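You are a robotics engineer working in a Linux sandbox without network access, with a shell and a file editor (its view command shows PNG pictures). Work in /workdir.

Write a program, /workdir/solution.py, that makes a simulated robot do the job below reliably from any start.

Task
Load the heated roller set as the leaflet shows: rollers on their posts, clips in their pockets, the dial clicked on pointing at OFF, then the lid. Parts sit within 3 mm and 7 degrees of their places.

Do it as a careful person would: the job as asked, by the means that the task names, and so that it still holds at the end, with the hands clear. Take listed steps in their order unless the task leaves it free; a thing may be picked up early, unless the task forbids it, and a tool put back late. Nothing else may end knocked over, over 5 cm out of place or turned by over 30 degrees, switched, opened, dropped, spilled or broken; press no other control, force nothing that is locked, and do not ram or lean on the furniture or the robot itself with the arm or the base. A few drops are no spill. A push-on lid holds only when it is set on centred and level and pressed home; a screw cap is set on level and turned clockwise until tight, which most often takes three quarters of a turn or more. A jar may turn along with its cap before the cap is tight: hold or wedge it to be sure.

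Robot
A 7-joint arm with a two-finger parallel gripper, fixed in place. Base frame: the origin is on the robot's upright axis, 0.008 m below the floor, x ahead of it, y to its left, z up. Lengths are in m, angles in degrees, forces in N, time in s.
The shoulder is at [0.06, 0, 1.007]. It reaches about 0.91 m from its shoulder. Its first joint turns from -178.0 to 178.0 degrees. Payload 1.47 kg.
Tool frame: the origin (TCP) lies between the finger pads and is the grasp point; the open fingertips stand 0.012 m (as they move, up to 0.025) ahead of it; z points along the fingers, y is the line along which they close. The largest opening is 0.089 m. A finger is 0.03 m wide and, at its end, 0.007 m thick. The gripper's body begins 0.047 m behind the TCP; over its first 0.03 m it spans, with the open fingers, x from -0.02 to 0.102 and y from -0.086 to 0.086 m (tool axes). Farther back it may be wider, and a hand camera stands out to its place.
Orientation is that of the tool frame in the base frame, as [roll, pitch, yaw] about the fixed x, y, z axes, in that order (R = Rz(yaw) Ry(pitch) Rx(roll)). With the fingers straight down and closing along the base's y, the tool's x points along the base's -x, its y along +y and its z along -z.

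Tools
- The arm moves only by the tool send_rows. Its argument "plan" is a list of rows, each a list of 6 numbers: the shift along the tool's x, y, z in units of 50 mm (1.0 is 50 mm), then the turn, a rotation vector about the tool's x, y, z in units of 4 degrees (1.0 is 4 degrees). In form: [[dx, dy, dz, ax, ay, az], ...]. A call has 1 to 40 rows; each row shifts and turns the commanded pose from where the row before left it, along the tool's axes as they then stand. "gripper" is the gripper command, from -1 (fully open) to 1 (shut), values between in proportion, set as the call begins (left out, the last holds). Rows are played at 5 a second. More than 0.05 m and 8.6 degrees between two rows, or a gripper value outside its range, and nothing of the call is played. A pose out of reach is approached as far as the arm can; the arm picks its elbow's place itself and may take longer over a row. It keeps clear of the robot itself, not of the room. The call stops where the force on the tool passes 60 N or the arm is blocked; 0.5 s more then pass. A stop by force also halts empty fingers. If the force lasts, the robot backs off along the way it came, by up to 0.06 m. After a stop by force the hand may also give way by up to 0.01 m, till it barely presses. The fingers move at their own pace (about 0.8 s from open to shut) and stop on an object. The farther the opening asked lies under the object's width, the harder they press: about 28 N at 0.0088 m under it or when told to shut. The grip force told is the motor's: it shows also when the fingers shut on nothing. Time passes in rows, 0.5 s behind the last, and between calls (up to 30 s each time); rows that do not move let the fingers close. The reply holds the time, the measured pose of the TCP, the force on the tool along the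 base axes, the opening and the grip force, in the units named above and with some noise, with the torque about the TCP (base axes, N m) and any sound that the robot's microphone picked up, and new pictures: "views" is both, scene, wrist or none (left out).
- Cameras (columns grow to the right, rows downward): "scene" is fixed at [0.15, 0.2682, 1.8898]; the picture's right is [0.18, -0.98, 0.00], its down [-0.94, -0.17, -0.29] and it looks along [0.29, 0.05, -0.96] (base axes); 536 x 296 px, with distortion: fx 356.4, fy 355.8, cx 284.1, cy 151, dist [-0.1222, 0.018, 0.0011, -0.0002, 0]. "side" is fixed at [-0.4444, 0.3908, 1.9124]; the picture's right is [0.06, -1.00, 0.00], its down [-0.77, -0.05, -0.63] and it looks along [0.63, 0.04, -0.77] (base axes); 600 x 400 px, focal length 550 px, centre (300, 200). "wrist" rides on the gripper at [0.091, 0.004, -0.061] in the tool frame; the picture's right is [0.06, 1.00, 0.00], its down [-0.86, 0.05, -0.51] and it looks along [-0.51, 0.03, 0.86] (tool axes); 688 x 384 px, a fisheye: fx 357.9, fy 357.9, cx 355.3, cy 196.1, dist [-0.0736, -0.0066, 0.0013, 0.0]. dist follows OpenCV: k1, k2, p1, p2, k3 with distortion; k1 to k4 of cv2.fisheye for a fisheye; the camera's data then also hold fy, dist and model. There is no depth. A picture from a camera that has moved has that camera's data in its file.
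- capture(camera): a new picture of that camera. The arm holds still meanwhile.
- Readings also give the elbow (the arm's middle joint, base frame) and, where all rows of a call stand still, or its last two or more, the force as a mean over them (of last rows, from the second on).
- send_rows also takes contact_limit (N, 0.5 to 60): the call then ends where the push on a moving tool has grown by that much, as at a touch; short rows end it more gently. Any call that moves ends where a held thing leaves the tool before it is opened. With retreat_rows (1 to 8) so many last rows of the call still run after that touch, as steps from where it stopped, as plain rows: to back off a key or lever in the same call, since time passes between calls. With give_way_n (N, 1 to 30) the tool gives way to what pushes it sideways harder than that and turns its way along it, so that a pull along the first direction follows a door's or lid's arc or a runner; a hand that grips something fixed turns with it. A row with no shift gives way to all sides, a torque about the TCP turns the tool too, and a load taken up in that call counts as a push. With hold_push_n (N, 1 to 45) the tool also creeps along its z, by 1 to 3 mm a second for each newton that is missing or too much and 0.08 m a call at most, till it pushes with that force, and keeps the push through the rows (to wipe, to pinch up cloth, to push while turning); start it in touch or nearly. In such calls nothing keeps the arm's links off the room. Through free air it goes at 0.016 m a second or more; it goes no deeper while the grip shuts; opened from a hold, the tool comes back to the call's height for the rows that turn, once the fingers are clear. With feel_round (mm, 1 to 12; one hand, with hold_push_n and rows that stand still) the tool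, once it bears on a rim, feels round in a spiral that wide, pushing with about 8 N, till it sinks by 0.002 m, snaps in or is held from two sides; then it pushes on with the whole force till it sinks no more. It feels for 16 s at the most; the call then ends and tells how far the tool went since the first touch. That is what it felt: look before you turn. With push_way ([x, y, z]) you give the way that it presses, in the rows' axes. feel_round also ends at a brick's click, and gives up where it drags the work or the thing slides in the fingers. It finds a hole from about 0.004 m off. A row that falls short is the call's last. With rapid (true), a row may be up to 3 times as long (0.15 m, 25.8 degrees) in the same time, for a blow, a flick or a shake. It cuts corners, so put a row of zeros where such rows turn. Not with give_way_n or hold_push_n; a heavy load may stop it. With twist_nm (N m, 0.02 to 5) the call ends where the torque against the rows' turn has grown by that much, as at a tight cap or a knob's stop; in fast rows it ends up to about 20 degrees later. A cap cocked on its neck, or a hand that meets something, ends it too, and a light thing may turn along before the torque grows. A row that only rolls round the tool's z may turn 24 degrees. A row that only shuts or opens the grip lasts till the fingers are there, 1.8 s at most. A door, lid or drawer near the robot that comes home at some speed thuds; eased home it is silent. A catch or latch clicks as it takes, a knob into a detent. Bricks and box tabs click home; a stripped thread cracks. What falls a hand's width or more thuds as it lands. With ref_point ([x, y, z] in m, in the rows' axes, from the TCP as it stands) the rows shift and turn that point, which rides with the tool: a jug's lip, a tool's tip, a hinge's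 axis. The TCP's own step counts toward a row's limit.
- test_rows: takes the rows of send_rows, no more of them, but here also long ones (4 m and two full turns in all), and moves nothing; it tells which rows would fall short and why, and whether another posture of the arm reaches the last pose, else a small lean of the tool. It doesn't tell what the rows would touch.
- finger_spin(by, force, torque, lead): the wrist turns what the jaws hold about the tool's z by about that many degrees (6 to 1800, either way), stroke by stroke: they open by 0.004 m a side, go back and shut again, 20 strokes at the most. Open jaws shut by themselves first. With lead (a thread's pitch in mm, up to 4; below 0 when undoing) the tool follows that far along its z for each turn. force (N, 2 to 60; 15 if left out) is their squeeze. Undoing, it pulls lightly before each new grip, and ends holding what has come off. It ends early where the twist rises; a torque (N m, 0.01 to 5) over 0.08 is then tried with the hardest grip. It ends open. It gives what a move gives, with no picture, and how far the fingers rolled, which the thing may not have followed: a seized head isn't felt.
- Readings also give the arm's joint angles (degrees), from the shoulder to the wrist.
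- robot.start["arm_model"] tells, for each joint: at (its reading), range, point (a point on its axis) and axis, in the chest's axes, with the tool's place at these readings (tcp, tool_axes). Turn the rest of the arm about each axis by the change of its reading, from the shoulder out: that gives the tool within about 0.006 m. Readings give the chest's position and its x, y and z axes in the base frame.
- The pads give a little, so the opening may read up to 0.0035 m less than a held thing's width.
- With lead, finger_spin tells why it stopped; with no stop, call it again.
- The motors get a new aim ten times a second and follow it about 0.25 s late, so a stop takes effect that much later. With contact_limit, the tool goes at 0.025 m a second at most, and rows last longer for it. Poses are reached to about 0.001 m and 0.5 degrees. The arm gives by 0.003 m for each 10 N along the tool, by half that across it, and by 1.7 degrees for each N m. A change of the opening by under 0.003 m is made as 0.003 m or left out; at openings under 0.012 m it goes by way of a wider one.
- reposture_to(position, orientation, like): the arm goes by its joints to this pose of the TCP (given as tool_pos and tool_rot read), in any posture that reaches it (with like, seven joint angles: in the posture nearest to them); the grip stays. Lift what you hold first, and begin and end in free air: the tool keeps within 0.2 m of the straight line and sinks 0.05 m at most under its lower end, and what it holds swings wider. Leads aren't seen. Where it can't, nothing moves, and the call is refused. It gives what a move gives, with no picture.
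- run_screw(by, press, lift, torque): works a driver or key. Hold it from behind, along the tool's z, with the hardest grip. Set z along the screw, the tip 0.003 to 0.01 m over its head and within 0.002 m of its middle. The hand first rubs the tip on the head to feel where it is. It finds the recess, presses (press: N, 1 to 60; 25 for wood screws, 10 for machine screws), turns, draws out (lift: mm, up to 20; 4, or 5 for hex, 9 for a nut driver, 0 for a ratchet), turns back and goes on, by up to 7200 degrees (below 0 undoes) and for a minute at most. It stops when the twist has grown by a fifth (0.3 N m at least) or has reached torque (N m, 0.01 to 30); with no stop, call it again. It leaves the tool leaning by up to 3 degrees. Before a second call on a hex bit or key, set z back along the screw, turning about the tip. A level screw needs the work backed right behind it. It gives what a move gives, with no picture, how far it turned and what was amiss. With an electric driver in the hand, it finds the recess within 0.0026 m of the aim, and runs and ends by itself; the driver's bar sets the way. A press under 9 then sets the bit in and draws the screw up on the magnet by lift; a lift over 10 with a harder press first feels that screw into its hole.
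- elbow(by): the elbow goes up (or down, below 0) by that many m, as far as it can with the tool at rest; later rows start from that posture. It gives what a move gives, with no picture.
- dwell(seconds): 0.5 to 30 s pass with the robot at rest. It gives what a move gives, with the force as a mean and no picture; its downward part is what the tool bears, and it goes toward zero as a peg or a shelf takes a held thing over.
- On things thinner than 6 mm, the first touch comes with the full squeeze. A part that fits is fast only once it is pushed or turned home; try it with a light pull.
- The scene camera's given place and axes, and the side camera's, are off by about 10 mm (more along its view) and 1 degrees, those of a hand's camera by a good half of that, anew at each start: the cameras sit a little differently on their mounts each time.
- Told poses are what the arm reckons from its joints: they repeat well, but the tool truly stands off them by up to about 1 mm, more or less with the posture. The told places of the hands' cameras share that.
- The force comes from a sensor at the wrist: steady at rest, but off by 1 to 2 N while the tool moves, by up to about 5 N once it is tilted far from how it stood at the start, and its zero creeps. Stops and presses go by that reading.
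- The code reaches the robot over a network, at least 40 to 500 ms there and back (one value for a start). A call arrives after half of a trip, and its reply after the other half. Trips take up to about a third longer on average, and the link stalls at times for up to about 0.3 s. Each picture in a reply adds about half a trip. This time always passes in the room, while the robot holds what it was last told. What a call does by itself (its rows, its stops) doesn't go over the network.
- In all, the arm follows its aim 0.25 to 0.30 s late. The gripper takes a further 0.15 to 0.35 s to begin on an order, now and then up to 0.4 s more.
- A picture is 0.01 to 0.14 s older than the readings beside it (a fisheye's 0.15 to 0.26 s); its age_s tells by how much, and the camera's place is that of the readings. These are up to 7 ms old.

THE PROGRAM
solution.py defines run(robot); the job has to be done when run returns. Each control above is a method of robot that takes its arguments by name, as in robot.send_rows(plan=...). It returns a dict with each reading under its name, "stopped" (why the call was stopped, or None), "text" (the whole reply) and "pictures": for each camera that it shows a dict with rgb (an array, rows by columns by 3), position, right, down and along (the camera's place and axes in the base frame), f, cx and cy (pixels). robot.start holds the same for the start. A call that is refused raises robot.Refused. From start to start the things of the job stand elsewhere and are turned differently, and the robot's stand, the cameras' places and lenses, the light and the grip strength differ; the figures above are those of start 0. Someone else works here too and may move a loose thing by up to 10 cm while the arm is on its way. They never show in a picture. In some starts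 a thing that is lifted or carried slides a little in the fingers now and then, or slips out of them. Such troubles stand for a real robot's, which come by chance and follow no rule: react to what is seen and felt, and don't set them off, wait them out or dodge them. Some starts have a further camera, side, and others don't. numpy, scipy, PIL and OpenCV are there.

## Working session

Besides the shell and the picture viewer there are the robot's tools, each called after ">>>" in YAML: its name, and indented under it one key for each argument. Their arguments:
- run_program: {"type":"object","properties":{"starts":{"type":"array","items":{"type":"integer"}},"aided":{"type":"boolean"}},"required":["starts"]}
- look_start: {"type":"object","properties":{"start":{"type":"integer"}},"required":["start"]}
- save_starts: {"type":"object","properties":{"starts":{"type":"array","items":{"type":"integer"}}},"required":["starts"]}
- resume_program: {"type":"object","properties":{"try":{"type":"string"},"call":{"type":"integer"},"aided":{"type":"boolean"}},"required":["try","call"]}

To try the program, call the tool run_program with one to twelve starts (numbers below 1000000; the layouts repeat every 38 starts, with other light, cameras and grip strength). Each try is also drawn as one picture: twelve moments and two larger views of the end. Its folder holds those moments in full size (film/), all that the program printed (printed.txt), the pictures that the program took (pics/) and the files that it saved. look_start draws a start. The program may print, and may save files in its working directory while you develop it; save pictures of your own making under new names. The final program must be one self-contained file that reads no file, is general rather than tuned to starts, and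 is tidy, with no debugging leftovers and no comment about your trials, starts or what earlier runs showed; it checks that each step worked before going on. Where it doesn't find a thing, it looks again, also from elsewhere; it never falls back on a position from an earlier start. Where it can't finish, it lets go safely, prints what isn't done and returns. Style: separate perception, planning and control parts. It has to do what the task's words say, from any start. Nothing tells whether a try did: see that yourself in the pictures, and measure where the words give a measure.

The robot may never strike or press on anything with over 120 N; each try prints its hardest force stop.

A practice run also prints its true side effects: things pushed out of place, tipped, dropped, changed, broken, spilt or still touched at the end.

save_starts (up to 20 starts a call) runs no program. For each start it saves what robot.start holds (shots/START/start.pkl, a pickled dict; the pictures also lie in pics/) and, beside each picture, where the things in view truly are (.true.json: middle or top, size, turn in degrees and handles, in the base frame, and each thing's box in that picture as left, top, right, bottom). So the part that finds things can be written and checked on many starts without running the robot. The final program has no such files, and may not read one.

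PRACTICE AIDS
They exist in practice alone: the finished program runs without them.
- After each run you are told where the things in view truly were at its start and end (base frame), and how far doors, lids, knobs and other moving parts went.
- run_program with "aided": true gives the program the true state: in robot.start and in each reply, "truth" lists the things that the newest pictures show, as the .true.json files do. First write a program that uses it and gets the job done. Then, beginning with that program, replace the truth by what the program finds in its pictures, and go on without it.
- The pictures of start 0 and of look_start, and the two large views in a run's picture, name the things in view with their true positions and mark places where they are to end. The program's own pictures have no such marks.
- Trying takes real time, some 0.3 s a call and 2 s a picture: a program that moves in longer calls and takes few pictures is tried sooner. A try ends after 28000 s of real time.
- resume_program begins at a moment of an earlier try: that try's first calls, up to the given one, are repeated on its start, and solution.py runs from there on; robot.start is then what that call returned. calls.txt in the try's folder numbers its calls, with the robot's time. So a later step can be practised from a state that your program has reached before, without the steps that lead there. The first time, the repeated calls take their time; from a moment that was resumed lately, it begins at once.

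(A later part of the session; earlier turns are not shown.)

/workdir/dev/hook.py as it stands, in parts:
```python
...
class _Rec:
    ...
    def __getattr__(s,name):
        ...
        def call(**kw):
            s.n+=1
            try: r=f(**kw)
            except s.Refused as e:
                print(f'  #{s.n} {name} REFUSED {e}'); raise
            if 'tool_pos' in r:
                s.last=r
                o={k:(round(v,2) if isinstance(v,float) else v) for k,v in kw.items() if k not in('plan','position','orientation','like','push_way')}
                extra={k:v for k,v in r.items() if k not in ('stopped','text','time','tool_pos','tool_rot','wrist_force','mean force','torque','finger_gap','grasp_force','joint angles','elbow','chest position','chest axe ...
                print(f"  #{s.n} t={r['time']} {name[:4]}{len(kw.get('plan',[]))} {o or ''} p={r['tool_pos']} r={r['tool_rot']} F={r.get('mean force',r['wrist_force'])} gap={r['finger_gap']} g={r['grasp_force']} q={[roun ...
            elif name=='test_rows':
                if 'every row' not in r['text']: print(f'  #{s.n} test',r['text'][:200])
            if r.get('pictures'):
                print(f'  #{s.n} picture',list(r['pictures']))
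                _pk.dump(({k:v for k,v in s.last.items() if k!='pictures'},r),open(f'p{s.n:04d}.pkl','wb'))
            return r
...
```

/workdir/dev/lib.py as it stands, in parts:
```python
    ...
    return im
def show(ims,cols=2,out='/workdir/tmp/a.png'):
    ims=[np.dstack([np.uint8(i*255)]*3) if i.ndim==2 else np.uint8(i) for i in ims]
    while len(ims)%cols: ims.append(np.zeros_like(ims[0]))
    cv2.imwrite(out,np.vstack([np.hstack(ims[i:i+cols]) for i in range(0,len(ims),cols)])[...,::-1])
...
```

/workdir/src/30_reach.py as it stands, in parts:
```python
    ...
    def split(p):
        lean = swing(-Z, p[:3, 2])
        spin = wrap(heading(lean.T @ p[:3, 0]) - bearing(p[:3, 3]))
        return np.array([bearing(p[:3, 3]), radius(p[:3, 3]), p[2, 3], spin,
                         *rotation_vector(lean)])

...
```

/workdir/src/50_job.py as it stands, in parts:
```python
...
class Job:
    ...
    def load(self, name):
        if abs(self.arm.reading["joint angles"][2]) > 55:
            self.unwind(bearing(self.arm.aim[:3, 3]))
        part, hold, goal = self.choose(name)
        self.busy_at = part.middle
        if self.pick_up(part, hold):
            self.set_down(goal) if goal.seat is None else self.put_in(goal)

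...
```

```bash
cd /workdir && grep -v '^  ' runs/011_start0/log.txt | cut -c1-170
```

```text
survey [0.4683 0.3708 0.7476] -26.9 0.9861 18 []
 part small [0.4595 0.2043 0.7787] 0.45 True
 part medium [0.3125 0.2521 0.7787] 0.36 True
 part small [0.627  0.254  0.7787] 0.62 True
 part large [0.3308 0.5059 0.7787] 0.57 True
 part large [0.5639 0.0843 0.7787] 0.51 True
 part small [0.1688 0.382  0.7787] 0.4 True
 part small [0.5579 0.1663 0.7787] 0.52 True
 part large [0.2593 0.4104 0.7787] 0.46 True
 part large [0.367  0.5986 0.7787] 0.67 True
 part medium [0.7172 0.2182 0.7787] 0.69 True
 part medium [0.6187 0.0945 0.7787] 0.57 True
 part medium [0.2475 0.5017 0.7787] 0.54 True
 part clip [0.1102 0.432  0.7655] 0.43 True
 part clip [0.1656 0.5003 0.7655] 0.51 True
 part clip [0.2404 0.6239 0.7655] 0.65 True
 part clip [0.2274 0.5597 0.7655] 0.58 True
 part dial [0.201  0.7186 0.755 ] 0.73 True
 part lid [0.8891 0.0801 0.7957] 0.83 True
 choose large 0.01 [0.37 0.6  0.78] True
 pick #26 s=0.97 m=1.00 d=[-0.64 -0.48  0.  ] e=[0. 0. 0.]
 held #31 s=0.93 m=1.00 d=[ 1.3   0.54 -0.68] e=[-0.   -0.02 -0.  ]
 heater #31 s=0.86 m=0.99 d=[ 0.16  0.04 -0.41] e=[-0.06  0.13 -0.04]
 foot [ 0.68 -0.01 46.67]
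 mouth -4.01 [ 2.1  0.9 -1. ]
 down 1.06 [ 1.5  0.3 -0.8]
 heater #38 s=0.84 m=0.99 d=[ 0.1   0.1  -0.26] e=[-0.08  0.09  0.02]
 seated #38 s=0.96 m=1.00 d=[ 0.26 -0.27  0.  ] e=[0. 0. 0.]
 choose large 0.4 [0.33 0.51 0.78] True
 pick #40 s=0.93 m=1.00 d=[-0.62  0.44 -0.  ] e=[0. 0. 0.]
 held #45 s=0.92 m=1.00 d=[ 0.65  0.49 -0.88] e=[0.  0.5 0. ]
 heater #45 s=0.82 m=1.00 d=[-0.31 -0.07  0.01] e=[0.02 0.09 0.01]
 foot [ 0.08 -0.09 46.52]
 mouth -4.46 [ 0.   0.  -0.4]
 down 0.91 [ 0.1  0.  -0.3]
 heater #52 s=0.82 m=0.99 d=[0.29 0.13 0.16] e=[-0.03  0.11  0.03]
 seated #52 s=0.93 m=1.00 d=[ 0.63 -0.4  -0.  ] e=[0. 0. 0.]
 choose large 0.16 [0.56 0.08 0.78] True
 pick #54 s=0.97 m=1.00 d=[-0.89 -0.67  0.  ] e=[0. 0. 0.]
 held #59 s=0.97 m=1.00 d=[ 0.69  0.39 -0.63] e=[0.   0.34 0.  ]
 heater #59 s=0.87 m=0.99 d=[ 0.04 -0.26 -0.22] e=[-0.01  0.15 -0.06]
 foot [-0.56  1.02 47.34]
 mouth -4.93 [ 0.   0.  -0.6]
 down 1.84 [-0.1  0.3 -0.3]
 heater #66 s=0.86 m=0.98 d=[ 0.15  0.04 -0.19] e=[-0.01  0.13  0.02]
 seated #66 s=0.95 m=1.00 d=[ 0.17 -0.24 -0.  ] e=[-0.  0. -0.]
 choose large 0.24 [0.26 0.41 0.78] True
 pick #68 s=0.97 m=1.00 d=[-0.1  -0.64  0.  ] e=[0. 0. 0.]
 held #73 s=0.94 m=1.00 d=[ 0.54  0.33 -0.28] e=[0.   0.22 0.  ]
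 heater #73 s=0.98 m=1.00 d=[ 0.37 -0.04 -0.29] e=[-0.03  0.23 -0.06]
 foot [ 0.88 -0.08 47.52]
 mouth -5.76 [ 1.1 -0.9 -0.7]
 down 1.32 [ 2.4 -0.3 -0.1]
 heater #80 s=0.95 m=0.98 d=[ 0.31 -0.06 -0.29] e=[-0.04  0.2   0.01]
 seated #80 s=0.89 m=1.00 d=[ 1.18  0.26 -0.01] e=[0. 0. 0.]
 choose medium 0.7 [0.72 0.22 0.78] True
 pick #82 s=0.98 m=1.00 d=[-0.55 -0.94  0.01] e=[0. 0. 0.]
 held #87 s=0.52 m=0.39 d=[-0.05  0.3  -0.38] e=[-0.    0.18  0.  ]
 slid #87 s=0.52 m=0.40 d=[-0.13  0.31 -0.17] e=[0.   0.41 0.  ]
 heater #87 s=0.95 m=0.98 d=[ 0.01  0.51 -0.42] e=[-0.09  0.07 -0.02]
 foot [ 0.19  0.01 47.87]
 mouth -6.11 [ 0.  -0.1 -0.5]
 down 1.87 [ 0.2  0.  -0.5]
 heater #94 s=0.97 m=0.97 d=[ 0.31  0.16 -0.31] e=[-0.11  0.16  0.04]
 seated #94 s=0.67 m=1.00 d=[0.11 0.21 0.  ] e=[ 0. -0.  0.]
 choose medium 0.01 [0.62 0.1  0.78] True
 pick #96 s=0.97 m=1.00 d=[0.08 0.04 0.  ] e=[0. 0. 0.]
 held #101 s=0.72 m=1.00 d=[ 0.44  0.6  -1.15] e=[-0.    0.07 -0.  ]
 heater #101 s=0.98 m=0.98 d=[ 0.01  0.16 -0.05] e=[-0.03  0.04  0.04]
 foot [-0.02  0.66 47.09]
 mouth -4.59 [ 0.2 -0.1 -0.4]
 down 0.59 [ 0.4 -0.1 -0.4]
 heater #108 s=0.98 m=0.99 d=[0.05 0.11 0.31] e=[-0.03  0.08 -0.01]
 seated #108 s=0.79 m=1.00 d=[ 0.08  0.06 -0.  ] e=[-0.  0. -0.]
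 choose medium 0.3 [0.25 0.5  0.78] True
 pick #110 s=0.95 m=1.00 d=[-0.28 -0.03  0.  ] e=[0. 0. 0.]
 held #115 s=0.57 m=1.00 d=[ 0.96  0.05 -0.76] e=[-0.    0.39  0.  ]
 slid #115 s=0.56 m=1.00 d=[ 1.13  0.03 -1.06] e=[-0.    0.09  0.  ]
 heater #115 s=0.99 m=0.98 d=[-0.06 -0.24 -0.29] e=[-0.08  0.18 -0.03]
 foot [ 0.52  0.16 47.35]
 mouth -4.23 [ 0.2  0.1 -0.4]
 down 0.85 [ 0.7  0.5 -0.2]
 heater #122 s=0.97 m=0.98 d=[ 0.58  0.25 -0.09] e=[-0.09  0.19  0.01]
 seated #122 s=0.72 m=1.00 d=[-0.    0.11  0.  ] e=[ 0. -0.  0.]
 choose medium 0.33 [0.31 0.25 0.78] True
 pick #124 s=0.95 m=1.00 d=[-0.01 -0.28 -0.  ] e=[0. 0. 0.]
 held #129 s=0.43 m=0.29 d=[ 0.29  0.51 -0.09] e=[-0.    0.45  0.  ]
 slid #129 s=0.59 m=0.44 d=[-3.64  0.51  8.37] e=[-0.    8.89  0.  ]
 heater #129 s=0.97 m=0.99 d=[ 0.42  0.44 -0.03] e=[-0.11  0.17 -0.06]
 foot [-0.23 -0.11 47.35]
 mouth -5.13 [-0.1  0.1 -0.4]
 down 36.05 [-0.2 -0.1  0.1]
 heater #136 s=0.88 m=0.94 d=[ 0.08  0.34 -0.15] e=[-0.09  0.1   0.04]
 seated #136 s=0.34 m=0.00 d=[ 3.51  1.39 -0.55] e=[0. 0. 0.]
 choose small 0.0 [0.63 0.26 0.78] True
 pick #138 s=0.99 m=1.00 d=[ 0.14  0.79 -0.  ] e=[0. 0. 0.]
 held #143 s=0.90 m=1.00 d=[ 0.8   0.34 -1.65] e=[ 0.    0.11 -0.  ]
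 heater #143 s=0.95 m=0.92 d=[ 0.12  0.04 -0.05] e=[-0.13  0.15  0.02]
 foot [ 0.89  0.89 48.3 ]
 mouth -5.48 [ 0.3  0.4 -0.1]
 down 1.69 [2.2 1.  0.1]
 heater #150 s=0.95 m=0.93 d=[0.14 0.09 0.02] e=[-0.11  0.12 -0.  ]
 seated #150 s=0.98 m=1.00 d=[ 0.35 -0.2  -0.  ] e=[0. 0. 0.]
 choose small 0.01 [0.56 0.17 0.78] True
 pick #152 s=0.99 m=1.00 d=[ 0.2   0.54 -0.  ] e=[0. 0. 0.]
 held #157 s=0.92 m=1.00 d=[ 0.67  0.4  -1.29] e=[-0.   -0.25 -0.  ]
 heater #157 s=0.95 m=0.92 d=[-0.    0.3  -0.22] e=[-0.09  0.19 -0.01]
 foot [-0.09 -0.08 47.63]
 mouth -5.15 [ 0.1  0.1 -0.1]
 down 0.73 [ 0.1  0.1 -0.2]
 heater #164 s=0.94 m=0.92 d=[ 0.35  0.24 -0.02] e=[-0.07  0.13  0.05]
 seated #164 s=0.95 m=1.00 d=[0.47 0.24 0.  ] e=[ 0. -0. -0.]
 choose small 0.03 [0.46 0.2  0.78] True
 pick #166 s=0.99 m=1.00 d=[-0.76 -1.09  0.01] e=[0. 0. 0.]
 held #171 s=0.96 m=1.00 d=[ 1.31  0.47 -0.96] e=[0.   0.16 0.  ]
 heater #171 s=0.94 m=0.96 d=[ 0.43 -0.1   0.3 ] e=[-0.02  0.11 -0.02]
 foot [-0.18 -0.67 47.17]
 mouth -5.21 [ 0.   0.2 -0.2]
 down 1.07 [-0.2  0.3 -0.3]
 heater #178 s=0.93 m=0.94 d=[-0.07  0.01  0.19] e=[-0.03  0.09 -0.01]
 seated #178 s=0.96 m=1.00 d=[ 0.58 -0.24  0.  ] e=[0. 0. 0.]
 choose small 0.03 [0.17 0.38 0.78] True
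 pick #180 s=0.97 m=1.00 d=[-0.29  0.76 -0.  ] e=[0. 0. 0.]
 held #185 s=0.86 m=0.93 d=[ 0.84  0.64 -0.42] e=[ 0.    0.39 -0.  ]
 heater #185 s=0.89 m=0.82 d=[-0.01  0.24 -0.04] e=[-0.04  0.07  0.07]
 foot [-0.49 -0.19 46.94]
 mouth -4.73 [-0.1  0.1 -0.4]
 down 0.44 [ 0.   0.1 -0.5]
 heater #192 s=0.91 m=0.84 d=[ 0.03 -0.04 -0.03] e=[-0.04  0.05  0.01]
 seated #192 s=0.93 m=1.00 d=[ 0.44 -0.02 -0.  ] e=[0. 0. 0.]
 choose clip 0.68 [0.24 0.62 0.77] True
 pick #194 s=0.95 m=0.00 d=[ 0.36 -1.3  -0.01] e=[ 0.   -0.    0.09]
 held #199 s=0.96 m=0.00 d=[ 0.18  0.56 -0.25] e=[-0.    0.07  0.  ]
 heater #199 s=0.72 m=0.98 d=[-1.   -1.46  0.59] e=[0.11 0.05 0.12]
 foot [ 0.25 -0.19 12.65]
 mouth -4.71 [ 0.   0.2 -0.1]
 down 0.85 [-0.1  0.3 -0.1]
 heater #206 s=0.73 m=0.94 d=[0.19 0.43 0.93] e=[-0.03  0.07 -0.06]
 seated #206 s=0.97 m=0.00 d=[-0.02  0.41  0.  ] e=[-0.    0.   -0.67]
 choose clip 0.31 [0.23 0.56 0.77] True
 pick #208 s=0.94 m=0.00 d=[-0.22  2.46  0.01] e=[-0.    0.   -0.52]
 held #213 s=0.96 m=0.00 d=[-0.26  0.19 -0.51] e=[0.   0.07 0.  ]
 heater #213 s=0.73 m=0.96 d=[0.03 0.2  0.24] e=[ 0.03  0.06 -0.05]
 foot [-0.1   0.44 13.16]
 mouth -4.41 [-0.8  0.8  0.1]
 down -0.44 [-2.5  0.9  0.1]
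 heater #220 s=0.75 m=0.96 d=[0.47 0.09 0.35] e=[0.04 0.08 0.01]
 seated #220 s=0.97 m=0.00 d=[ 0.21 -0.25  0.  ] e=[ 0.   -0.   -0.25]
 choose clip 2.43 [0.16 0.5  0.77] True
 pick #222 s=0.95 m=0.00 d=[-0.53  4.77 -0.  ] e=[ 0.   -0.   -0.45]
 held #227 s=0.94 m=0.00 d=[ 0.9   0.03 -0.42] e=[0.   0.68 0.  ]
 heater #227 s=0.70 m=0.94 d=[-0.34 -0.33  0.59] e=[0.06 0.04 0.01]
 foot [-0.23 -0.24 13.57]
 mouth -4.99 [-0.5  0.4  0. ]
 down 0.17 [-0.4  0.3 -0.4]
 heater #234 s=0.71 m=0.91 d=[0.28 0.16 0.49] e=[ 0.08  0.05 -0.01]
 seated #234 s=0.97 m=0.00 d=[ 0.26  0.16 -0.  ] e=[-0.01  0.   -0.48]
 choose clip 2.45 [0.11 0.43 0.77] True
 pick #236 s=0.98 m=0.00 d=[-1.2   1.3  -0.01] e=[ 0.   -0.   -0.35]
 held #241 s=0.97 m=0.00 d=[ 0.23  0.58 -0.26] e=[0.  0.2 0. ]
 heater #241 s=0.66 m=0.91 d=[ 0.17 -0.14  0.22] e=[0.06 0.05 0.07]
 foot [ 0.52 -0.23 12.74]
 mouth -1.52 [-0.3  0.3 -0.3]
 felt [-4.8  -7.86 -0.45]
 down -0.46 [-0.41  0.42  7.13]
 heater #248 s=0.62 m=0.80 d=[-1.09  6.67  0.35] e=[0.06 0.06 1.41]
 seated #248 s=0.99 m=0.00 d=[-0.75 -0.1   0.  ] e=[-0.   -0.   -1.25]
 choose dial 2.01 [0.2  0.72 0.76] True
 pick #250 s=0.98 m=1.00 d=[-1.08  2.24 -0.17] e=[-0.62  0.01  3.99]
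 held #255 s=0.94 m=1.00 d=[ 1.42  0.41 -1.26] e=[ 0.    0.97 -0.  ]
 heater #255 s=0.98 m=0.96 d=[-1.54  1.69 -0.57] e=[ 0.07 -0.03 -0.16]
 foot [-0.38  0.37 10.02]
 mouth -0.99 [-0.6 -0.2 -0.1]
 felt [-1.07  0.06 -0.27]
 down -0.29 [-1.94 -0.83  5.73]
 heater #262 s=0.96 m=0.94 d=[ 0.72 -0.89 -0.23] e=[0.   0.05 0.03]
 seated #262 s=0.94 m=1.00 d=[0.32 0.07 0.05] e=[ 0.06  0.   -0.38]
 pressed snap [-6.97 -4.19 25.75]
 choose lid 7.31 [0.89 0.08 0.8 ] True
Setback: the lid part is no longer where it was
 heater #279 s=0.84 m=0.70 d=[-0.21 -0.01 -0.62] e=[-0.05 -0.1  -0.02]
 choose lid 7.36 [0.89 0.08 0.8 ] True
Setback: the lid part is no longer where it was
 heater #287 s=0.83 m=0.69 d=[-0.16  0.27 -0.23] e=[-0.06 -0.11  0.02]
 choose lid 7.37 [0.89 0.08 0.8 ] True
Setback: the lid part is no longer where it was
 heater #295 s=0.82 m=0.68 d=[-0.14 -0.24 -0.18] e=[-0.05 -0.11 -0.04]
 choose lid 7.34 [0.89 0.08 0.8 ] True
Setback: the lid part is no longer where it was
 heater #305 s=0.84 m=0.70 d=[ 0.34  0.21 -0.24] e=[-0.05 -0.1  -0.01]
 choose lid 7.36 [0.89 0.08 0.8 ] True
Setback: the lid part is no longer where it was
```

```bash
cd /workdir && grep -v '^  ' runs/011_start13/log.txt | grep -v '^ part' | cut -c1-170; ls runs/011_start13 | head -5
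```

```text
survey [0.5905 0.2691 0.7453] 118.4 0.9335 18 []
 choose large 0.0 [0.65 0.   0.77] True
 pick #24 s=0.98 m=1.00 d=[-2.33 -0.94  0.  ] e=[0. 0. 0.]
 held #29 s=0.97 m=1.00 d=[ 0.82  0.56 -1.52] e=[-0.    0.26  0.  ]
 heater #29 s=1.00 m=1.00 d=[-0.41 -0.19 -0.43] e=[-0.03  0.15 -0.07]
 foot [ 0.45  0.37 45.5 ]
 mouth -5.3 [-0.1 -0.3 -0.1]
 down 0.6 [-0.5 -0.4 -0.2]
 heater #36 s=1.00 m=1.00 d=[ 0.16 -0.   -0.2 ] e=[-0.01  0.15 -0.01]
 seated #36 s=0.89 m=1.00 d=[ 0.56  0.06 -0.  ] e=[0. 0. 0.]
 choose large 0.04 [ 0.57 -0.04  0.77] True
 pick #38 s=0.94 m=1.00 d=[-2.82 -0.88 -0.  ] e=[0. 0. 0.]
 held #43 s=0.96 m=1.00 d=[ 0.98  0.29 -1.29] e=[-0.    0.33  0.  ]
 heater #43 s=0.99 m=0.99 d=[-0.4  -0.15 -0.17] e=[ 0.01  0.06 -0.01]
 foot [-0.29  0.24 44.52]
 mouth -4.78 [ 0.3 -0.2 -0.1]
 down 0.52 [-0.3  0.3 -0.4]
 heater #50 s=1.00 m=1.00 d=[-0.34  0.07 -0.01] e=[-0.02  0.07  0.  ]
 seated #50 s=0.97 m=1.00 d=[ 0.12 -0.06 -0.  ] e=[ 0. -0.  0.]
 choose large 0.68 [0.53 0.05 0.77] True
 pick #52 s=0.98 m=1.00 d=[-1.31  1.79  0.01] e=[0. 0. 0.]
 held #57 s=0.92 m=1.00 d=[ 0.06  0.65 -0.93] e=[0.   0.25 0.  ]
 heater #57 s=1.00 m=1.00 d=[ 0.19 -0.55 -0.19] e=[-0.1   0.12  0.02]
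 foot [-0.82 -0.3  45.05]
 mouth -4.35 [-0.1  0.  -0.7]
 down 0.35 [-0.2 -0.3 -0.3]
 heater #64 s=0.99 m=0.99 d=[ 0.19 -0.13 -0.24] e=[-0.07  0.1  -0.02]
 seated #64 s=0.87 m=1.00 d=[ 0.36  0.12 -0.  ] e=[-0.  0. -0.]
 choose large 0.45 [0.35 0.32 0.77] True
 pick #66 s=0.98 m=1.00 d=[ 0.78  0.43 -0.  ] e=[0. 0. 0.]
 held #71 s=0.94 m=1.00 d=[ 0.27  0.48 -0.61] e=[0.   0.11 0.  ]
 heater #71 s=0.99 m=0.99 d=[-0.59  1.51 -0.2 ] e=[0.01 0.07 0.03]
 foot [ 0.12  0.04 44.85]
 mouth -4.56 [ 0.2 -0.8 -0.3]
 down 0.94 [-0.2 -0.7 -0.4]
 heater #78 s=0.98 m=0.99 d=[-0.01  0.05 -0.24] e=[-0.01  0.06 -0.01]
 seated #78 s=0.96 m=1.00 d=[ 0.26  0.04 -0.  ] e=[0. 0. 0.]
 choose medium 1.0 [0.76 0.04 0.77] True
 pick #80 s=0.89 m=1.00 d=[-1.63  0.61 -0.29] e=[0. 0. 0.]
 held #85 s=0.81 m=1.00 d=[ 0.75  0.21 -0.49] e=[-0.    0.74  0.  ]
 heater #85 s=1.00 m=0.99 d=[-1.52 -0.24 -0.1 ] e=[-0.04  0.08 -0.01]
 foot [ 0.44  0.88 45.04]
 mouth -5.18 [ 0.3  0.1 -0.4]
 down 1.53 [-2.4  0.8  0.1]
 heater #92 s=1.00 m=1.00 d=[0.28 0.07 0.15] e=[-0.02  0.1   0.03]
 seated #92 s=0.87 m=1.00 d=[-0.2   0.25 -0.03] e=[-0. -0.  0.]
 choose medium 0.0 [0.48 0.51 0.77] True
 pick #94 s=0.92 m=1.00 d=[ 0.54 -0.17 -0.  ] e=[0. 0. 0.]
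 held #99 s=0.96 m=1.00 d=[ 1.26  0.28 -1.94] e=[-0.    0.61 -0.  ]
 heater #99 s=1.00 m=1.00 d=[ 0.8   0.17 -0.54] e=[-0.02  0.2   0.01]
 foot [-0.34 -0.07 45.4 ]
 mouth -4.11 [-0.4 -0.3 -0.3]
 down 0.5 [ 0.  -0.1 -0.4]
 heater #106 s=1.00 m=1.00 d=[ 0.33  0.16 -0.43] e=[0.01 0.19 0.01]
 seated #106 s=0.87 m=1.00 d=[ 0.37  0.12 -0.  ] e=[-0. -0. -0.]
 choose medium 0.34 [0.37 0.41 0.77] True
 pick #108 s=0.93 m=1.00 d=[ 0.25 -0.14 -0.  ] e=[0. 0. 0.]
 held #113 s=0.89 m=1.00 d=[ 0.7   0.37 -0.77] e=[0.   0.55 0.  ]
 heater #113 s=1.00 m=1.00 d=[ 0.6  -0.12 -0.62] e=[-0.01  0.17  0.  ]
 foot [ 0.58  0.18 45.26]
 mouth -5.14 [ 0.8 -0.2 -0.5]
 down 11.26 [ 1.8  0.5 -0.2]
 heater #120 s=1.00 m=1.00 d=[ 0.12  0.08 -0.42] e=[-0.01  0.19 -0.  ]
 seated #120 s=0.87 m=1.00 d=[-0.05  0.01  0.  ] e=[0. 0. 0.]
 choose medium 0.47 [0.5  0.01 0.77] True
 pick #122 s=0.94 m=1.00 d=[-1.88 -1.25  0.  ] e=[0. 0. 0.]
 held #127 s=0.93 m=1.00 d=[ 0.82  0.13 -1.  ] e=[-0.    0.43 -0.  ]
 heater #127 s=0.99 m=1.00 d=[-0.34 -0.29 -0.45] e=[ 0.03  0.16 -0.01]
 foot [-0.09 -0.42 44.38]
 mouth -4.82 [ 0.2 -0.4  0. ]
 down 0.88 [ 1.2 -0.3 -0.6]
 heater #134 s=1.00 m=1.00 d=[ 0.19 -0.02 -0.51] e=[ 0.05  0.14 -0.  ]
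 seated #134 s=0.90 m=1.00 d=[-0.18 -0.34  0.  ] e=[0. 0. 0.]
 choose small 0.01 [0.5  0.44 0.77] True
 pick #136 s=0.96 m=1.00 d=[-1.   -0.28 -0.01] e=[0. 0. 0.]
 held #141 s=0.85 m=1.00 d=[ 1.13  0.51 -1.46] e=[-0.    0.89  0.  ]
 heater #141 s=0.91 m=1.00 d=[ 0.61  0.22 -0.59] e=[-0.02  0.04  0.  ]
 foot [ 0.31 -0.14 44.71]
 mouth -4.5 [ 0.2 -0.3 -0.2]
 down 0.21 [ 0.1 -0.5 -0.3]
 heater #148 s=0.88 m=1.00 d=[ 0.03 -0.05 -0.32] e=[ 0.02  0.07 -0.01]
 seated #148 s=0.91 m=1.00 d=[ 0.54  0.15 -0.01] e=[0. 0. 0.]
 choose small 0.01 [0.65 0.07 0.77] True
 pick #150 s=0.95 m=1.00 d=[-1.56 -0.17 -0.  ] e=[0. 0. 0.]
 held #155 s=0.90 m=1.00 d=[ 0.96  0.2  -0.99] e=[-0.    0.39 -0.  ]
 heater #155 s=0.88 m=0.99 d=[-0.11 -0.17 -0.45] e=[ 0.06 -0.01  0.1 ]
 foot [ 0.2  -0.52 45.26]
 mouth -5.35 [-0.1 -0.9 -0.5]
 down 0.66 [ 1.  -0.7 -0.3]
 heater #162 s=0.85 m=0.99 d=[-0.4  -0.09 -0.46] e=[ 0.    0.04 -0.06]
 seated #162 s=0.96 m=1.00 d=[ 0.04 -0.33 -0.  ] e=[0. 0. 0.]
 choose small 0.14 [0.29 0.41 0.77] True
 pick #164 s=0.98 m=1.00 d=[ 0.63  0.03 -0.  ] e=[0. 0. 0.]
 held #169 s=0.90 m=1.00 d=[ 0.49  0.22 -0.83] e=[-0.    0.36  0.  ]
 heater #169 s=0.88 m=0.99 d=[ 0.59  0.26 -0.46] e=[-0.01  0.03  0.01]
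 foot [ 0.15  0.53 44.13]
 mouth -4.08 [ 1.8  0.8 -0.8]
 down 0.43 [ 1.8  0.3 -0.8]
 heater #176 s=0.87 m=0.99 d=[ 0.22  0.24 -0.4 ] e=[-0.03  0.07 -0.03]
 seated #176 s=0.95 m=1.00 d=[-0.05  0.27  0.  ] e=[ 0. -0.  0.]
 choose small 0.03 [0.38 0.27 0.77] True
 pick #178 s=0.98 m=1.00 d=[ 1.03  0.29 -0.01] e=[0. 0. 0.]
 held #183 s=0.85 m=1.00 d=[ 0.95  0.35 -0.72] e=[ 0.    0.53 -0.  ]
 heater #183 s=0.79 m=0.93 d=[-0.55  0.01 -0.18] e=[ 0.05  0.01 -0.03]
 foot [-0.68 -1.1  44.99]
 mouth -4.82 [ 0.  -0.7 -0.3]
 down 0.99 [-0.1 -0.4 -0.2]
 heater #190 s=0.81 m=0.99 d=[-0.16 -0.59 -0.1 ] e=[0.07 0.03 0.03]
 seated #190 s=0.94 m=1.00 d=[-0.11 -0.24  0.  ] e=[-0.  0. -0.]
 choose clip 0.47 [0.39 0.6  0.76] True
 pick #192 s=0.94 m=0.00 d=[-0.15  1.77  0.  ] e=[ 0.    0.   -0.07]
 held #197 s=0.64 m=0.00 d=[-1.8  -1.65 -0.64] e=[-0.   -0.26  0.  ]
 slid #197 s=0.64 m=0.00 d=[-2.74 -1.6  -0.46] e=[ 0.   -1.29 -0.  ]
 heater #197 s=0.76 m=0.98 d=[-0.68  1.94 -0.36] e=[-0.    0.02  0.01]
 foot [ 0.24 -0.33 12.51]
 mouth -2.23 [ 0.  -0.2  0.2]
 felt [ 2.8  -3.56 -2.08]
 down -2.1 [-0.49 -1.49  7.05]
 heater #204 s=0.72 m=0.97 d=[ 0.07  0.12 -0.47] e=[-0.04  0.03 -0.08]
 seated #204 s=0.98 m=0.00 d=[-0.9   0.17  0.  ] e=[-0.   -0.   -0.99]
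 choose clip 0.71 [0.2  0.53 0.76] True
 pick #208 s=0.91 m=0.00 d=[-2.34  2.46  0.01] e=[0.   0.   0.73]
 held #213 s=0.91 m=0.00 d=[-0.25  0.29 -0.02] e=[ 0.   -0.08 -0.  ]
 heater #213 s=0.72 m=0.98 d=[-0.06 -0.19 -0.22] e=[0.04 0.03 0.12]
 foot [ 0.14  0.56 12.8 ]
 mouth -0.83 [-0.6 -0.7  0.7]
 felt [ 1.37 -1.65 -1.2 ]
 down -1.2 [-0.68 -0.69  6.22]
 heater #220 s=0.73 m=0.92 d=[-0.1  -0.11 -0.15] e=[ 0.03  0.03 -0.14]
 seated #220 s=0.99 m=0.00 d=[-0.7   0.54  0.  ] e=[ 0.   0.  -0.7]
 choose clip 3.78 [0.32 0.47 0.76] True
 pick #222 s=0.95 m=0.00 d=[-3.1  -0.59 -0.  ] e=[ 0.   -0.   -0.79]
 held #227 s=0.31 m=0.00 d=[1.89 1.13 0.72] e=[0.   0.71 0.  ]
 slid #227 s=0.37 m=0.00 d=[ 8.35  1.22 -3.76] e=[ 0.    7.26 -0.  ]
 heater #227 s=0.66 m=0.97 d=[ 0.25  0.17 -0.24] e=[ 0.01 -0.01 -0.09]
 foot [ 0.58 -0.04 12.73]
 mouth 2.09 [ 0.5 -0.4 -0.1]
 felt [-2.72 -2.47 12.63]
 down 12.63 [ 2.03 -1.09  7.72]
 held #233 s=0.38 m=0.00 d=[2.36 0.89 1.75] e=[0.   0.46 0.  ]
 slid #233 s=0.39 m=0.00 d=[13.36  1.    2.63] e=[0.   2.31 0.  ]
 heater #233 s=0.65 m=0.97 d=[-0.77 -0.32 -0.3 ] e=[-0.01  0.01 -0.08]
 foot [-0.02 -0.06 11.78]
 mouth 0.54 [ 0.3 -0.5  0.4]
 felt [-0.81 -1.62 10.41]
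 down 10.37 [1.25 0.32 7.49]
 held #239 s=0.31 m=0.00 d=[3.26 0.48 1.97] e=[-0.    0.71 -0.  ]
 slid #239 s=0.26 m=0.00 d=[1.   0.45 2.81] e=[-0.   -8.81 -0.  ]
 heater #239 s=0.64 m=0.93 d=[-0.83 -0.54 -0.46] e=[-0.    0.02 -0.19]
 foot [ 0.34  0.29 11.97]
 mouth 0.22 [ 0.2 -0.5  0.5]
 felt [5.98 4.33 2.74]
 down 2.75 [ 0.84 -0.69  7.3 ]
 heater #246 s=0.73 m=0.94 d=[-0.09 -0.46  0.1 ] e=[0.01 0.06 0.05]
 seated #246 s=0.96 m=0.00 d=[-0.2  -0.43  0.  ] e=[ 0.   -0.    0.21]
 choose clip 3.28 [0.27 0.46 0.76] True
 pick #248 s=0.95 m=0.00 d=[-0.78  1.86 -0.  ] e=[-0.   -0.   -0.07]
 held #253 s=0.46 m=0.00 d=[1.77 1.19 0.06] e=[-0.    0.49 -0.  ]
 slid #253 s=0.51 m=0.00 d=[ 5.76  1.05 -0.62] e=[-0.    6.01 -0.  ]
 heater #253 s=0.63 m=0.94 d=[-0.57  0.52  0.02] e=[-0.02  0.05 -0.07]
 foot [-0.12 -0.3  12.51]
 mouth 2.27 [ 0.2 -0.6 -0.2]
 felt [6.39 4.14 4.75]
 down 4.71 [0.45 0.52 7.01]
 heater #260 s=0.70 m=0.97 d=[ 0.21 -0.24  0.07] e=[ 0.02  0.06 -0.12]
 seated #260 s=0.98 m=0.00 d=[-1.12 -0.04 -0.01] e=[-0.   -0.    0.09]
 choose dial 0.35 [0.37 0.55 0.75] True
 pick #262 s=0.88 m=1.00 d=[-1.66 -1.31  0.  ] e=[0.   0.01 1.97]
 held #267 s=0.98 m=1.00 d=[ 0.53  0.39 -1.23] e=[-0.    0.18  0.  ]
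 heater #267 s=0.43 m=0.15 d=[ 2.92  0.39 -0.19] e=[-0.01 -0.   -0.08]
Setback: the heater is no longer where it was
cal.pkl
calls.txt
f0024_pick.pkl
f0029_heater.pkl
f0029_held.pkl
```

```bash
cd /workdir && cat > tmp/f.py <<'EOF'
# usage: f.py cols scale run:call[:tags] ...   draws stored fits on stored pictures
import sys,glob,pickle,numpy as np,cv2
cols,sc=int(sys.argv[1]),float(sys.argv[2]); ims=[]
crop=None
for a in sys.argv[3:]:
    if a.startswith('crop='): crop=[int(x) for x in a[5:].split(',')]; continue
    p=a.split(':'); d=glob.glob(f'/workdir/runs/{p[0]}')[0]; n=int(p[1])
    r,c=pickle.load(open(f'{d}/p{n:04d}.pkl','rb'))
    im=cv2.resize(np.asarray(list(c['pictures'].values())[0]['rgb'],np.uint8),None,fx=sc,fy=sc,interpolation=cv2.INTER_CUBIC)
    txt=a
    for f in sorted(glob.glob(f'{d}/f{n:04d}_*.pkl')):
        tag=f.split('_')[-1][:-4]
        if len(p)>2 and tag not in p[2].split(','): continue
        P,g,s,px,o,q=pickle.load(open(f,'rb')); txt+=f' {tag}={s:.2f}'
        for u,oo,rr in zip(px,o,q): cv2.circle(im,tuple(((u+.5)*sc-.5).round().astype(int)),1 if sc>1.6 else 0,(0,255,0) if rr>.2 and abs(oo)<1.5 else (255,0,255),-1)
    if crop: im=np.ascontiguousarray(im[int(crop[1]*sc):int(crop[3]*sc),int(crop[0]*sc):int(crop[2]*sc)])
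    cv2.putText(im,txt,(3,12),0,.42,(255,255,0)); ims.append(im)
while len(ims)%cols: ims.append(np.zeros_like(ims[0]))
cv2.imwrite('/workdir/tmp/a.png',np.vstack([np.hstack(ims[i:i+cols]) for i in range(0,len(ims),cols)])[...,::-1])
EOF
python tmp/f.py 3 1.7 crop=210,130,500,384 011_start0:129:held 011_start0:115:held 011_start0:31:held 011_start13:197:held 011_start13:227:held 011_start13:213:held; grep -A14 '#129 pic' runs/011_start0/log.txt | cut -c1-260
```

```text
  #129 picture ['wrist']
 held #129 s=0.43 m=0.29 d=[ 0.29  0.51 -0.09] e=[-0.    0.45  0.  ]
 slid #129 s=0.59 m=0.44 d=[-3.64  0.51  8.37] e=[-0.    8.89  0.  ]
 heater #129 s=0.97 m=0.99 d=[ 0.42  0.44 -0.03] e=[-0.11  0.17 -0.06]
  #130 t=235.6 send3  p=[0.4788, 0.401, 0.9219] r=[179.9, 9.0, 63.3] F=[-0.1, -0.1, -0.3] gap=0.0271 g=28.1 q=[40, 31, 6, 81, -6, 77, -16]  
   miss [ 0.53  0.07 -0.4 ] [-0.12 -0.11 -0.11]
  #131 t=236.9 send4 {'contact_limit': 4} p=[0.4779, 0.4009, 0.9139] r=[179.9, 8.9, 63.3] F=[0.1, 0.1, -0.3] gap=0.0271 g=27.7 q=[42, 31, 4, 82, -5, 75, -16]  
   miss [-0.37 -0.03 -0.03] [-0.12 -0.01 -0.11]
 foot [-0.23 -0.11 47.35]
  #132 t=238.9 send7 {'contact_limit': 3} p=[0.478, 0.4009, 0.9058] r=[179.9, 8.9, 63.3] F=[-0.1, 0.1, -0.4] gap=0.0271 g=28.2 q=[42, 31, 4, 83, -5, 74, -16]  
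   miss [-0.27 -0.03 -0.13] [-0.12 -0.01 -0.11]
 mouth -5.13 [-0.1  0.1 -0.4]
  #133 t=240.2 send10 {'contact_limit': 4} p=[0.4785, 0.4012, 0.9026] r=[179.9, 8.9, 63.3] F=[-0.2, -0.1, 0.1] gap=0.0271 g=27.8 q=[42, 31, 4, 83, -5, 74, -16] stopped in row 3: the force on the tool changed by as much as was aske 
   miss [ 0.23  0.27 34.92] [-0.12 -0.01 -0.11]
 down 36.05 [-0.2 -0.1  0.1]
```

View /workdir/tmp/a.png

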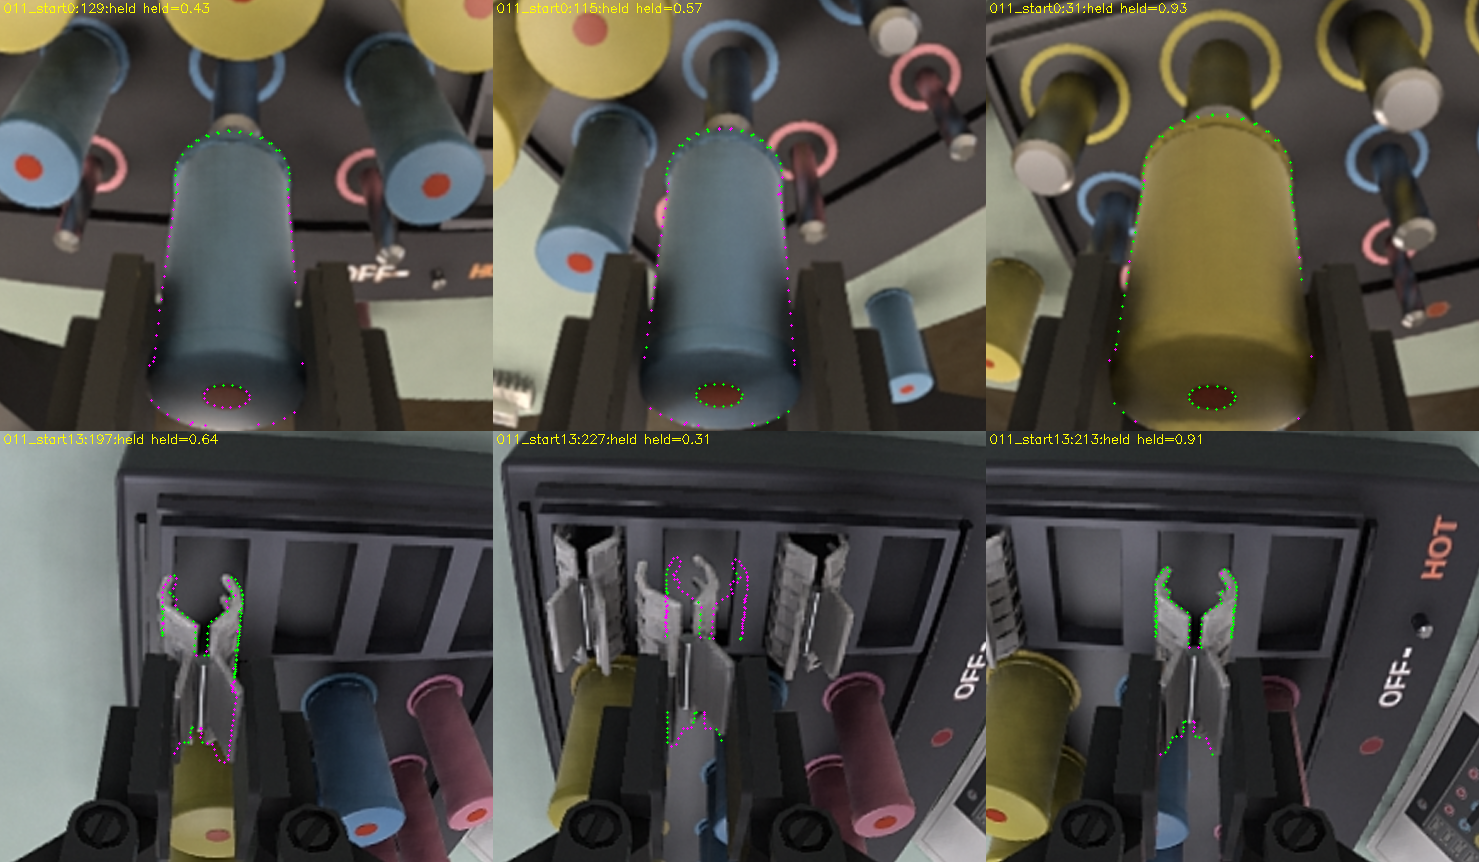

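```bash
cd /workdir && for n in 192 208 222 248; do grep -B2 -A11 "#$n pic" runs/011_start13/log.txt | cut -c1-200|grep -v choose; echo; done; python tmp/f.py 4 1.7 crop=230,100,470,384 011_start13:192 011_start13:208 011_start13:222 011_start13:248 011_start13:197:x 011_start13:213:x 011_start13:227:x 011_start13:253:x
```

```text
  #191 t=425.6 send23 {'gripper': 0.29} p=[0.3878, 0.6011, 0.8215] r=[179.9, -0.2, 48.2] F=[-0.21, -0.38, 0.09] gap=0.0314 g=0.1 q=[42, 58, 36, 61, -33, 70, 27]  
   miss [-0.96 -0.4   0.21] [-0.1   0.2   0.04]
  #192 picture ['wrist']
 pick #192 s=0.94 m=0.00 d=[-0.15  1.77  0.  ] e=[ 0.    0.   -0.07]
  #193 t=427.5 send1  p=[0.3901, 0.6012, 0.8218] r=[179.9, -0.1, 48.2] F=[-0.2, -0.6, 0.1] gap=0.0314 g=0.2 q=[42, 59, 36, 60, -33, 70, 27]  
   miss [0.12 0.98 0.51] [-0.1   0.1   0.11]
  #194 t=429.6 send6 {'contact_limit': 4} p=[0.3906, 0.6005, 0.794] r=[179.9, -0.1, 48.2] F=[0.1, -0.4, 0.2] gap=0.0314 g=0.0 q=[42, 60, 35, 62, -33, 67, 28]  
   miss [0.62 0.28 0.39] [-0.1   0.1   0.11]
  #195 t=431.8 send3 {'gripper': 1.0} p=[0.3904, 0.6006, 0.7937] r=[179.9, -0.1, 48.7] F=[-0.12, -0.51, 0.14] gap=0.0157 g=28.0 q=[42, 60, 36, 62, -34, 67, 27]  
   miss [0.42 0.38 0.09] [-0.1   0.1  -0.39]
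  #196 t=437.7 send25  p=[0.4836, 0.3254, 0.864] r=[-180.0, -0.1, 118.5] F=[0.27, 0.08, -0.17] gap=0.0157 g=28.1 q=[-12, 31, 57, 109, -31, 57, -60]  
   miss [0.7  0.9  0.03] [ 0.    0.1  -0.05]
  #197 picture ['wrist']
 held #197 s=0.64 m=0.00 d=[-1.8  -1.65 -0.64] e=[-0.   -0.26  0.  ]

  #207 t=467.8 send23 {'gripper': 0.29} p=[0.1998, 0.5284, 0.8203] r=[-179.9, 0.3, 134.7] F=[-0.14, -0.69, -0.35] gap=0.0314 g=0.2 q=[57, 26, 20, 109, -12, 47, -51]  
   miss [-0.02 -1.18 -0.99] [ 0.1  -0.3  -0.16]
  #208 picture ['wrist']
 pick #208 s=0.91 m=0.00 d=[-2.34  2.46  0.01] e=[0.   0.   0.73]
  #209 t=469.6 send1  p=[0.2029, 0.5298, 0.8219] r=[-179.8, -0.2, 133.7] F=[-0.2, -0.3, 0.0] gap=0.0314 g=0.0 q=[57, 27, 20, 108, -12, 47, -51]  
   miss [-0.32  0.15  0.61] [0.2  0.2  0.11]
  #210 t=471.8 send6 {'contact_limit': 4} p=[0.2033, 0.5297, 0.7938] r=[-179.8, -0.2, 133.7] F=[-0.1, -0.2, 0.0] gap=0.0314 g=0.0 q=[57, 30, 19, 109, -13, 44, -50]  
   miss [0.08 0.05 0.19] [0.2  0.2  0.11]
  #211 t=473.9 send3 {'gripper': 1.0} p=[0.2033, 0.5295, 0.7938] r=[-179.8, -0.2, 133.7] F=[-0.13, -0.29, -0.18] gap=0.0157 g=27.9 q=[57, 30, 19, 109, -13, 44, -50]  
   miss [ 0.08 -0.15  0.19] [0.2  0.2  0.11]
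  #212 t=480.4 send28  p=[0.5409, 0.3541, 0.8634] r=[-179.9, -0.2, 118.4] F=[-0.21, -0.4, -0.11] gap=0.0157 g=27.5 q=[31, 30, 6, 93, -4, 57, -80]  
   miss [-0.1  -0.41 -0.67] [0.1  0.2  0.12]
  #213 picture ['wrist']
 held #213 s=0.91 m=0.00 d=[-0.25  0.29 -0.02] e=[ 0.   -0.08 -0.  ]

  #221 t=503.5 send29 {'gripper': 0.29} p=[0.3225, 0.4745, 0.8214] r=[-179.8, -0.1, -25.9] F=[-0.32, -0.28, -0.72] gap=0.0314 g=0.1 q=[67, 24, -7, 111, 4, 45, 84]  
   miss [0.05 0.08 0.11] [0.2  0.1  0.08]
  #222 picture ['wrist']
 pick #222 s=0.95 m=0.00 d=[-3.1  -0.59 -0.  ] e=[ 0.   -0.   -0.79]
  #223 t=505.3 send1  p=[0.3195, 0.4759, 0.8215] r=[-179.8, -0.1, -25.2] F=[0.3, -0.4, -0.5] gap=0.0314 g=0.0 q=[67, 24, -6, 111, 4, 45, 84]  
   miss [-0.42 -0.41  0.21] [0.2  0.1  0.17]
  #224 t=507.5 send6 {'contact_limit': 4} p=[0.3194, 0.4764, 0.7935] r=[-179.8, 0.0, -25.2] F=[-0.4, -0.1, -0.5] gap=0.0314 g=0.1 q=[67, 27, -6, 111, 4, 42, 84]  
   miss [-0.52  0.09 -0.11] [0.2  0.   0.17]
  #225 t=509.6 send3 {'gripper': 1.0} p=[0.3195, 0.4763, 0.7938] r=[-179.8, 0.0, -25.2] F=[-0.38, -0.16, -0.41] gap=0.0157 g=28.2 q=[67, 27, -6, 111, 4, 42, 84]  
   miss [-0.42 -0.01  0.19] [0.2  0.   0.17]
  #226 t=517.4 send34  p=[0.5131, 0.3387, 0.8638] r=[179.9, 0.0, 118.5] F=[0.17, -0.45, -0.46] gap=0.0154 g=28.5 q=[33, 24, 4, 102, -2, 53, -80]  
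   miss [-0.07  0.01 -0.27] [-0.1   0.    0.04]
  #227 picture ['wrist']
 held #227 s=0.31 m=0.00 d=[1.89 1.13 0.72] e=[0.   0.71 0.  ]

  #247 t=600.4 send17 {'gripper': 0.29} p=[0.267, 0.4633, 0.8216] r=[-179.9, 0.1, 126.5] F=[0.03, -0.18, -0.85] gap=0.0314 g=0.0 q=[46, 20, 21, 119, -10, 43, -53]  
   miss [-0.21 -0.08  0.31] [ 0.1  -0.1  -0.07]
  #248 picture ['wrist']
 pick #248 s=0.95 m=0.00 d=[-0.78  1.86 -0.  ] e=[-0.   -0.   -0.07]
  #249 t=602.2 send1  p=[0.27, 0.4641, 0.8218] r=[-179.9, 0.1, 126.5] F=[-0.1, -0.5, -0.7] gap=0.0314 g=0.0 q=[46, 20, 21, 118, -10, 44, -54]  
   miss [0.83 0.24 0.51] [ 0.1 -0.1  0. ]
  #250 t=604.4 send6 {'contact_limit': 4} p=[0.2691, 0.4641, 0.7943] r=[-179.9, 0.1, 126.5] F=[-0.2, -0.5, -0.5] gap=0.0314 g=0.1 q=[47, 23, 20, 119, -12, 40, -52]  
   miss [-0.07  0.24  0.69] [ 0.1 -0.1  0. ]
  #251 t=606.3 send3 {'gripper': 1.0} p=[0.2697, 0.464, 0.7943] r=[-179.9, -0.1, 126.5] F=[-0.2, -0.44, -0.18] gap=0.0157 g=28.0 q=[46, 23, 20, 119, -12, 40, -53]  
   miss [0.53 0.14 0.69] [0.1 0.1 0. ]
  #252 t=612.4 send26  p=[0.5683, 0.3676, 0.8644] r=[-179.9, 0.0, 118.9] F=[-0.07, -0.5, -0.79] gap=0.0154 g=28.1 q=[28, 37, 10, 83, -7, 61, -79]  
   miss [ 0.29  0.36 -0.17] [ 0.1   0.   -0.05]
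  #253 picture ['wrist']
 held #253 s=0.46 m=0.00 d=[1.77 1.19 0.06] e=[-0.    0.49 -0.  ]
```

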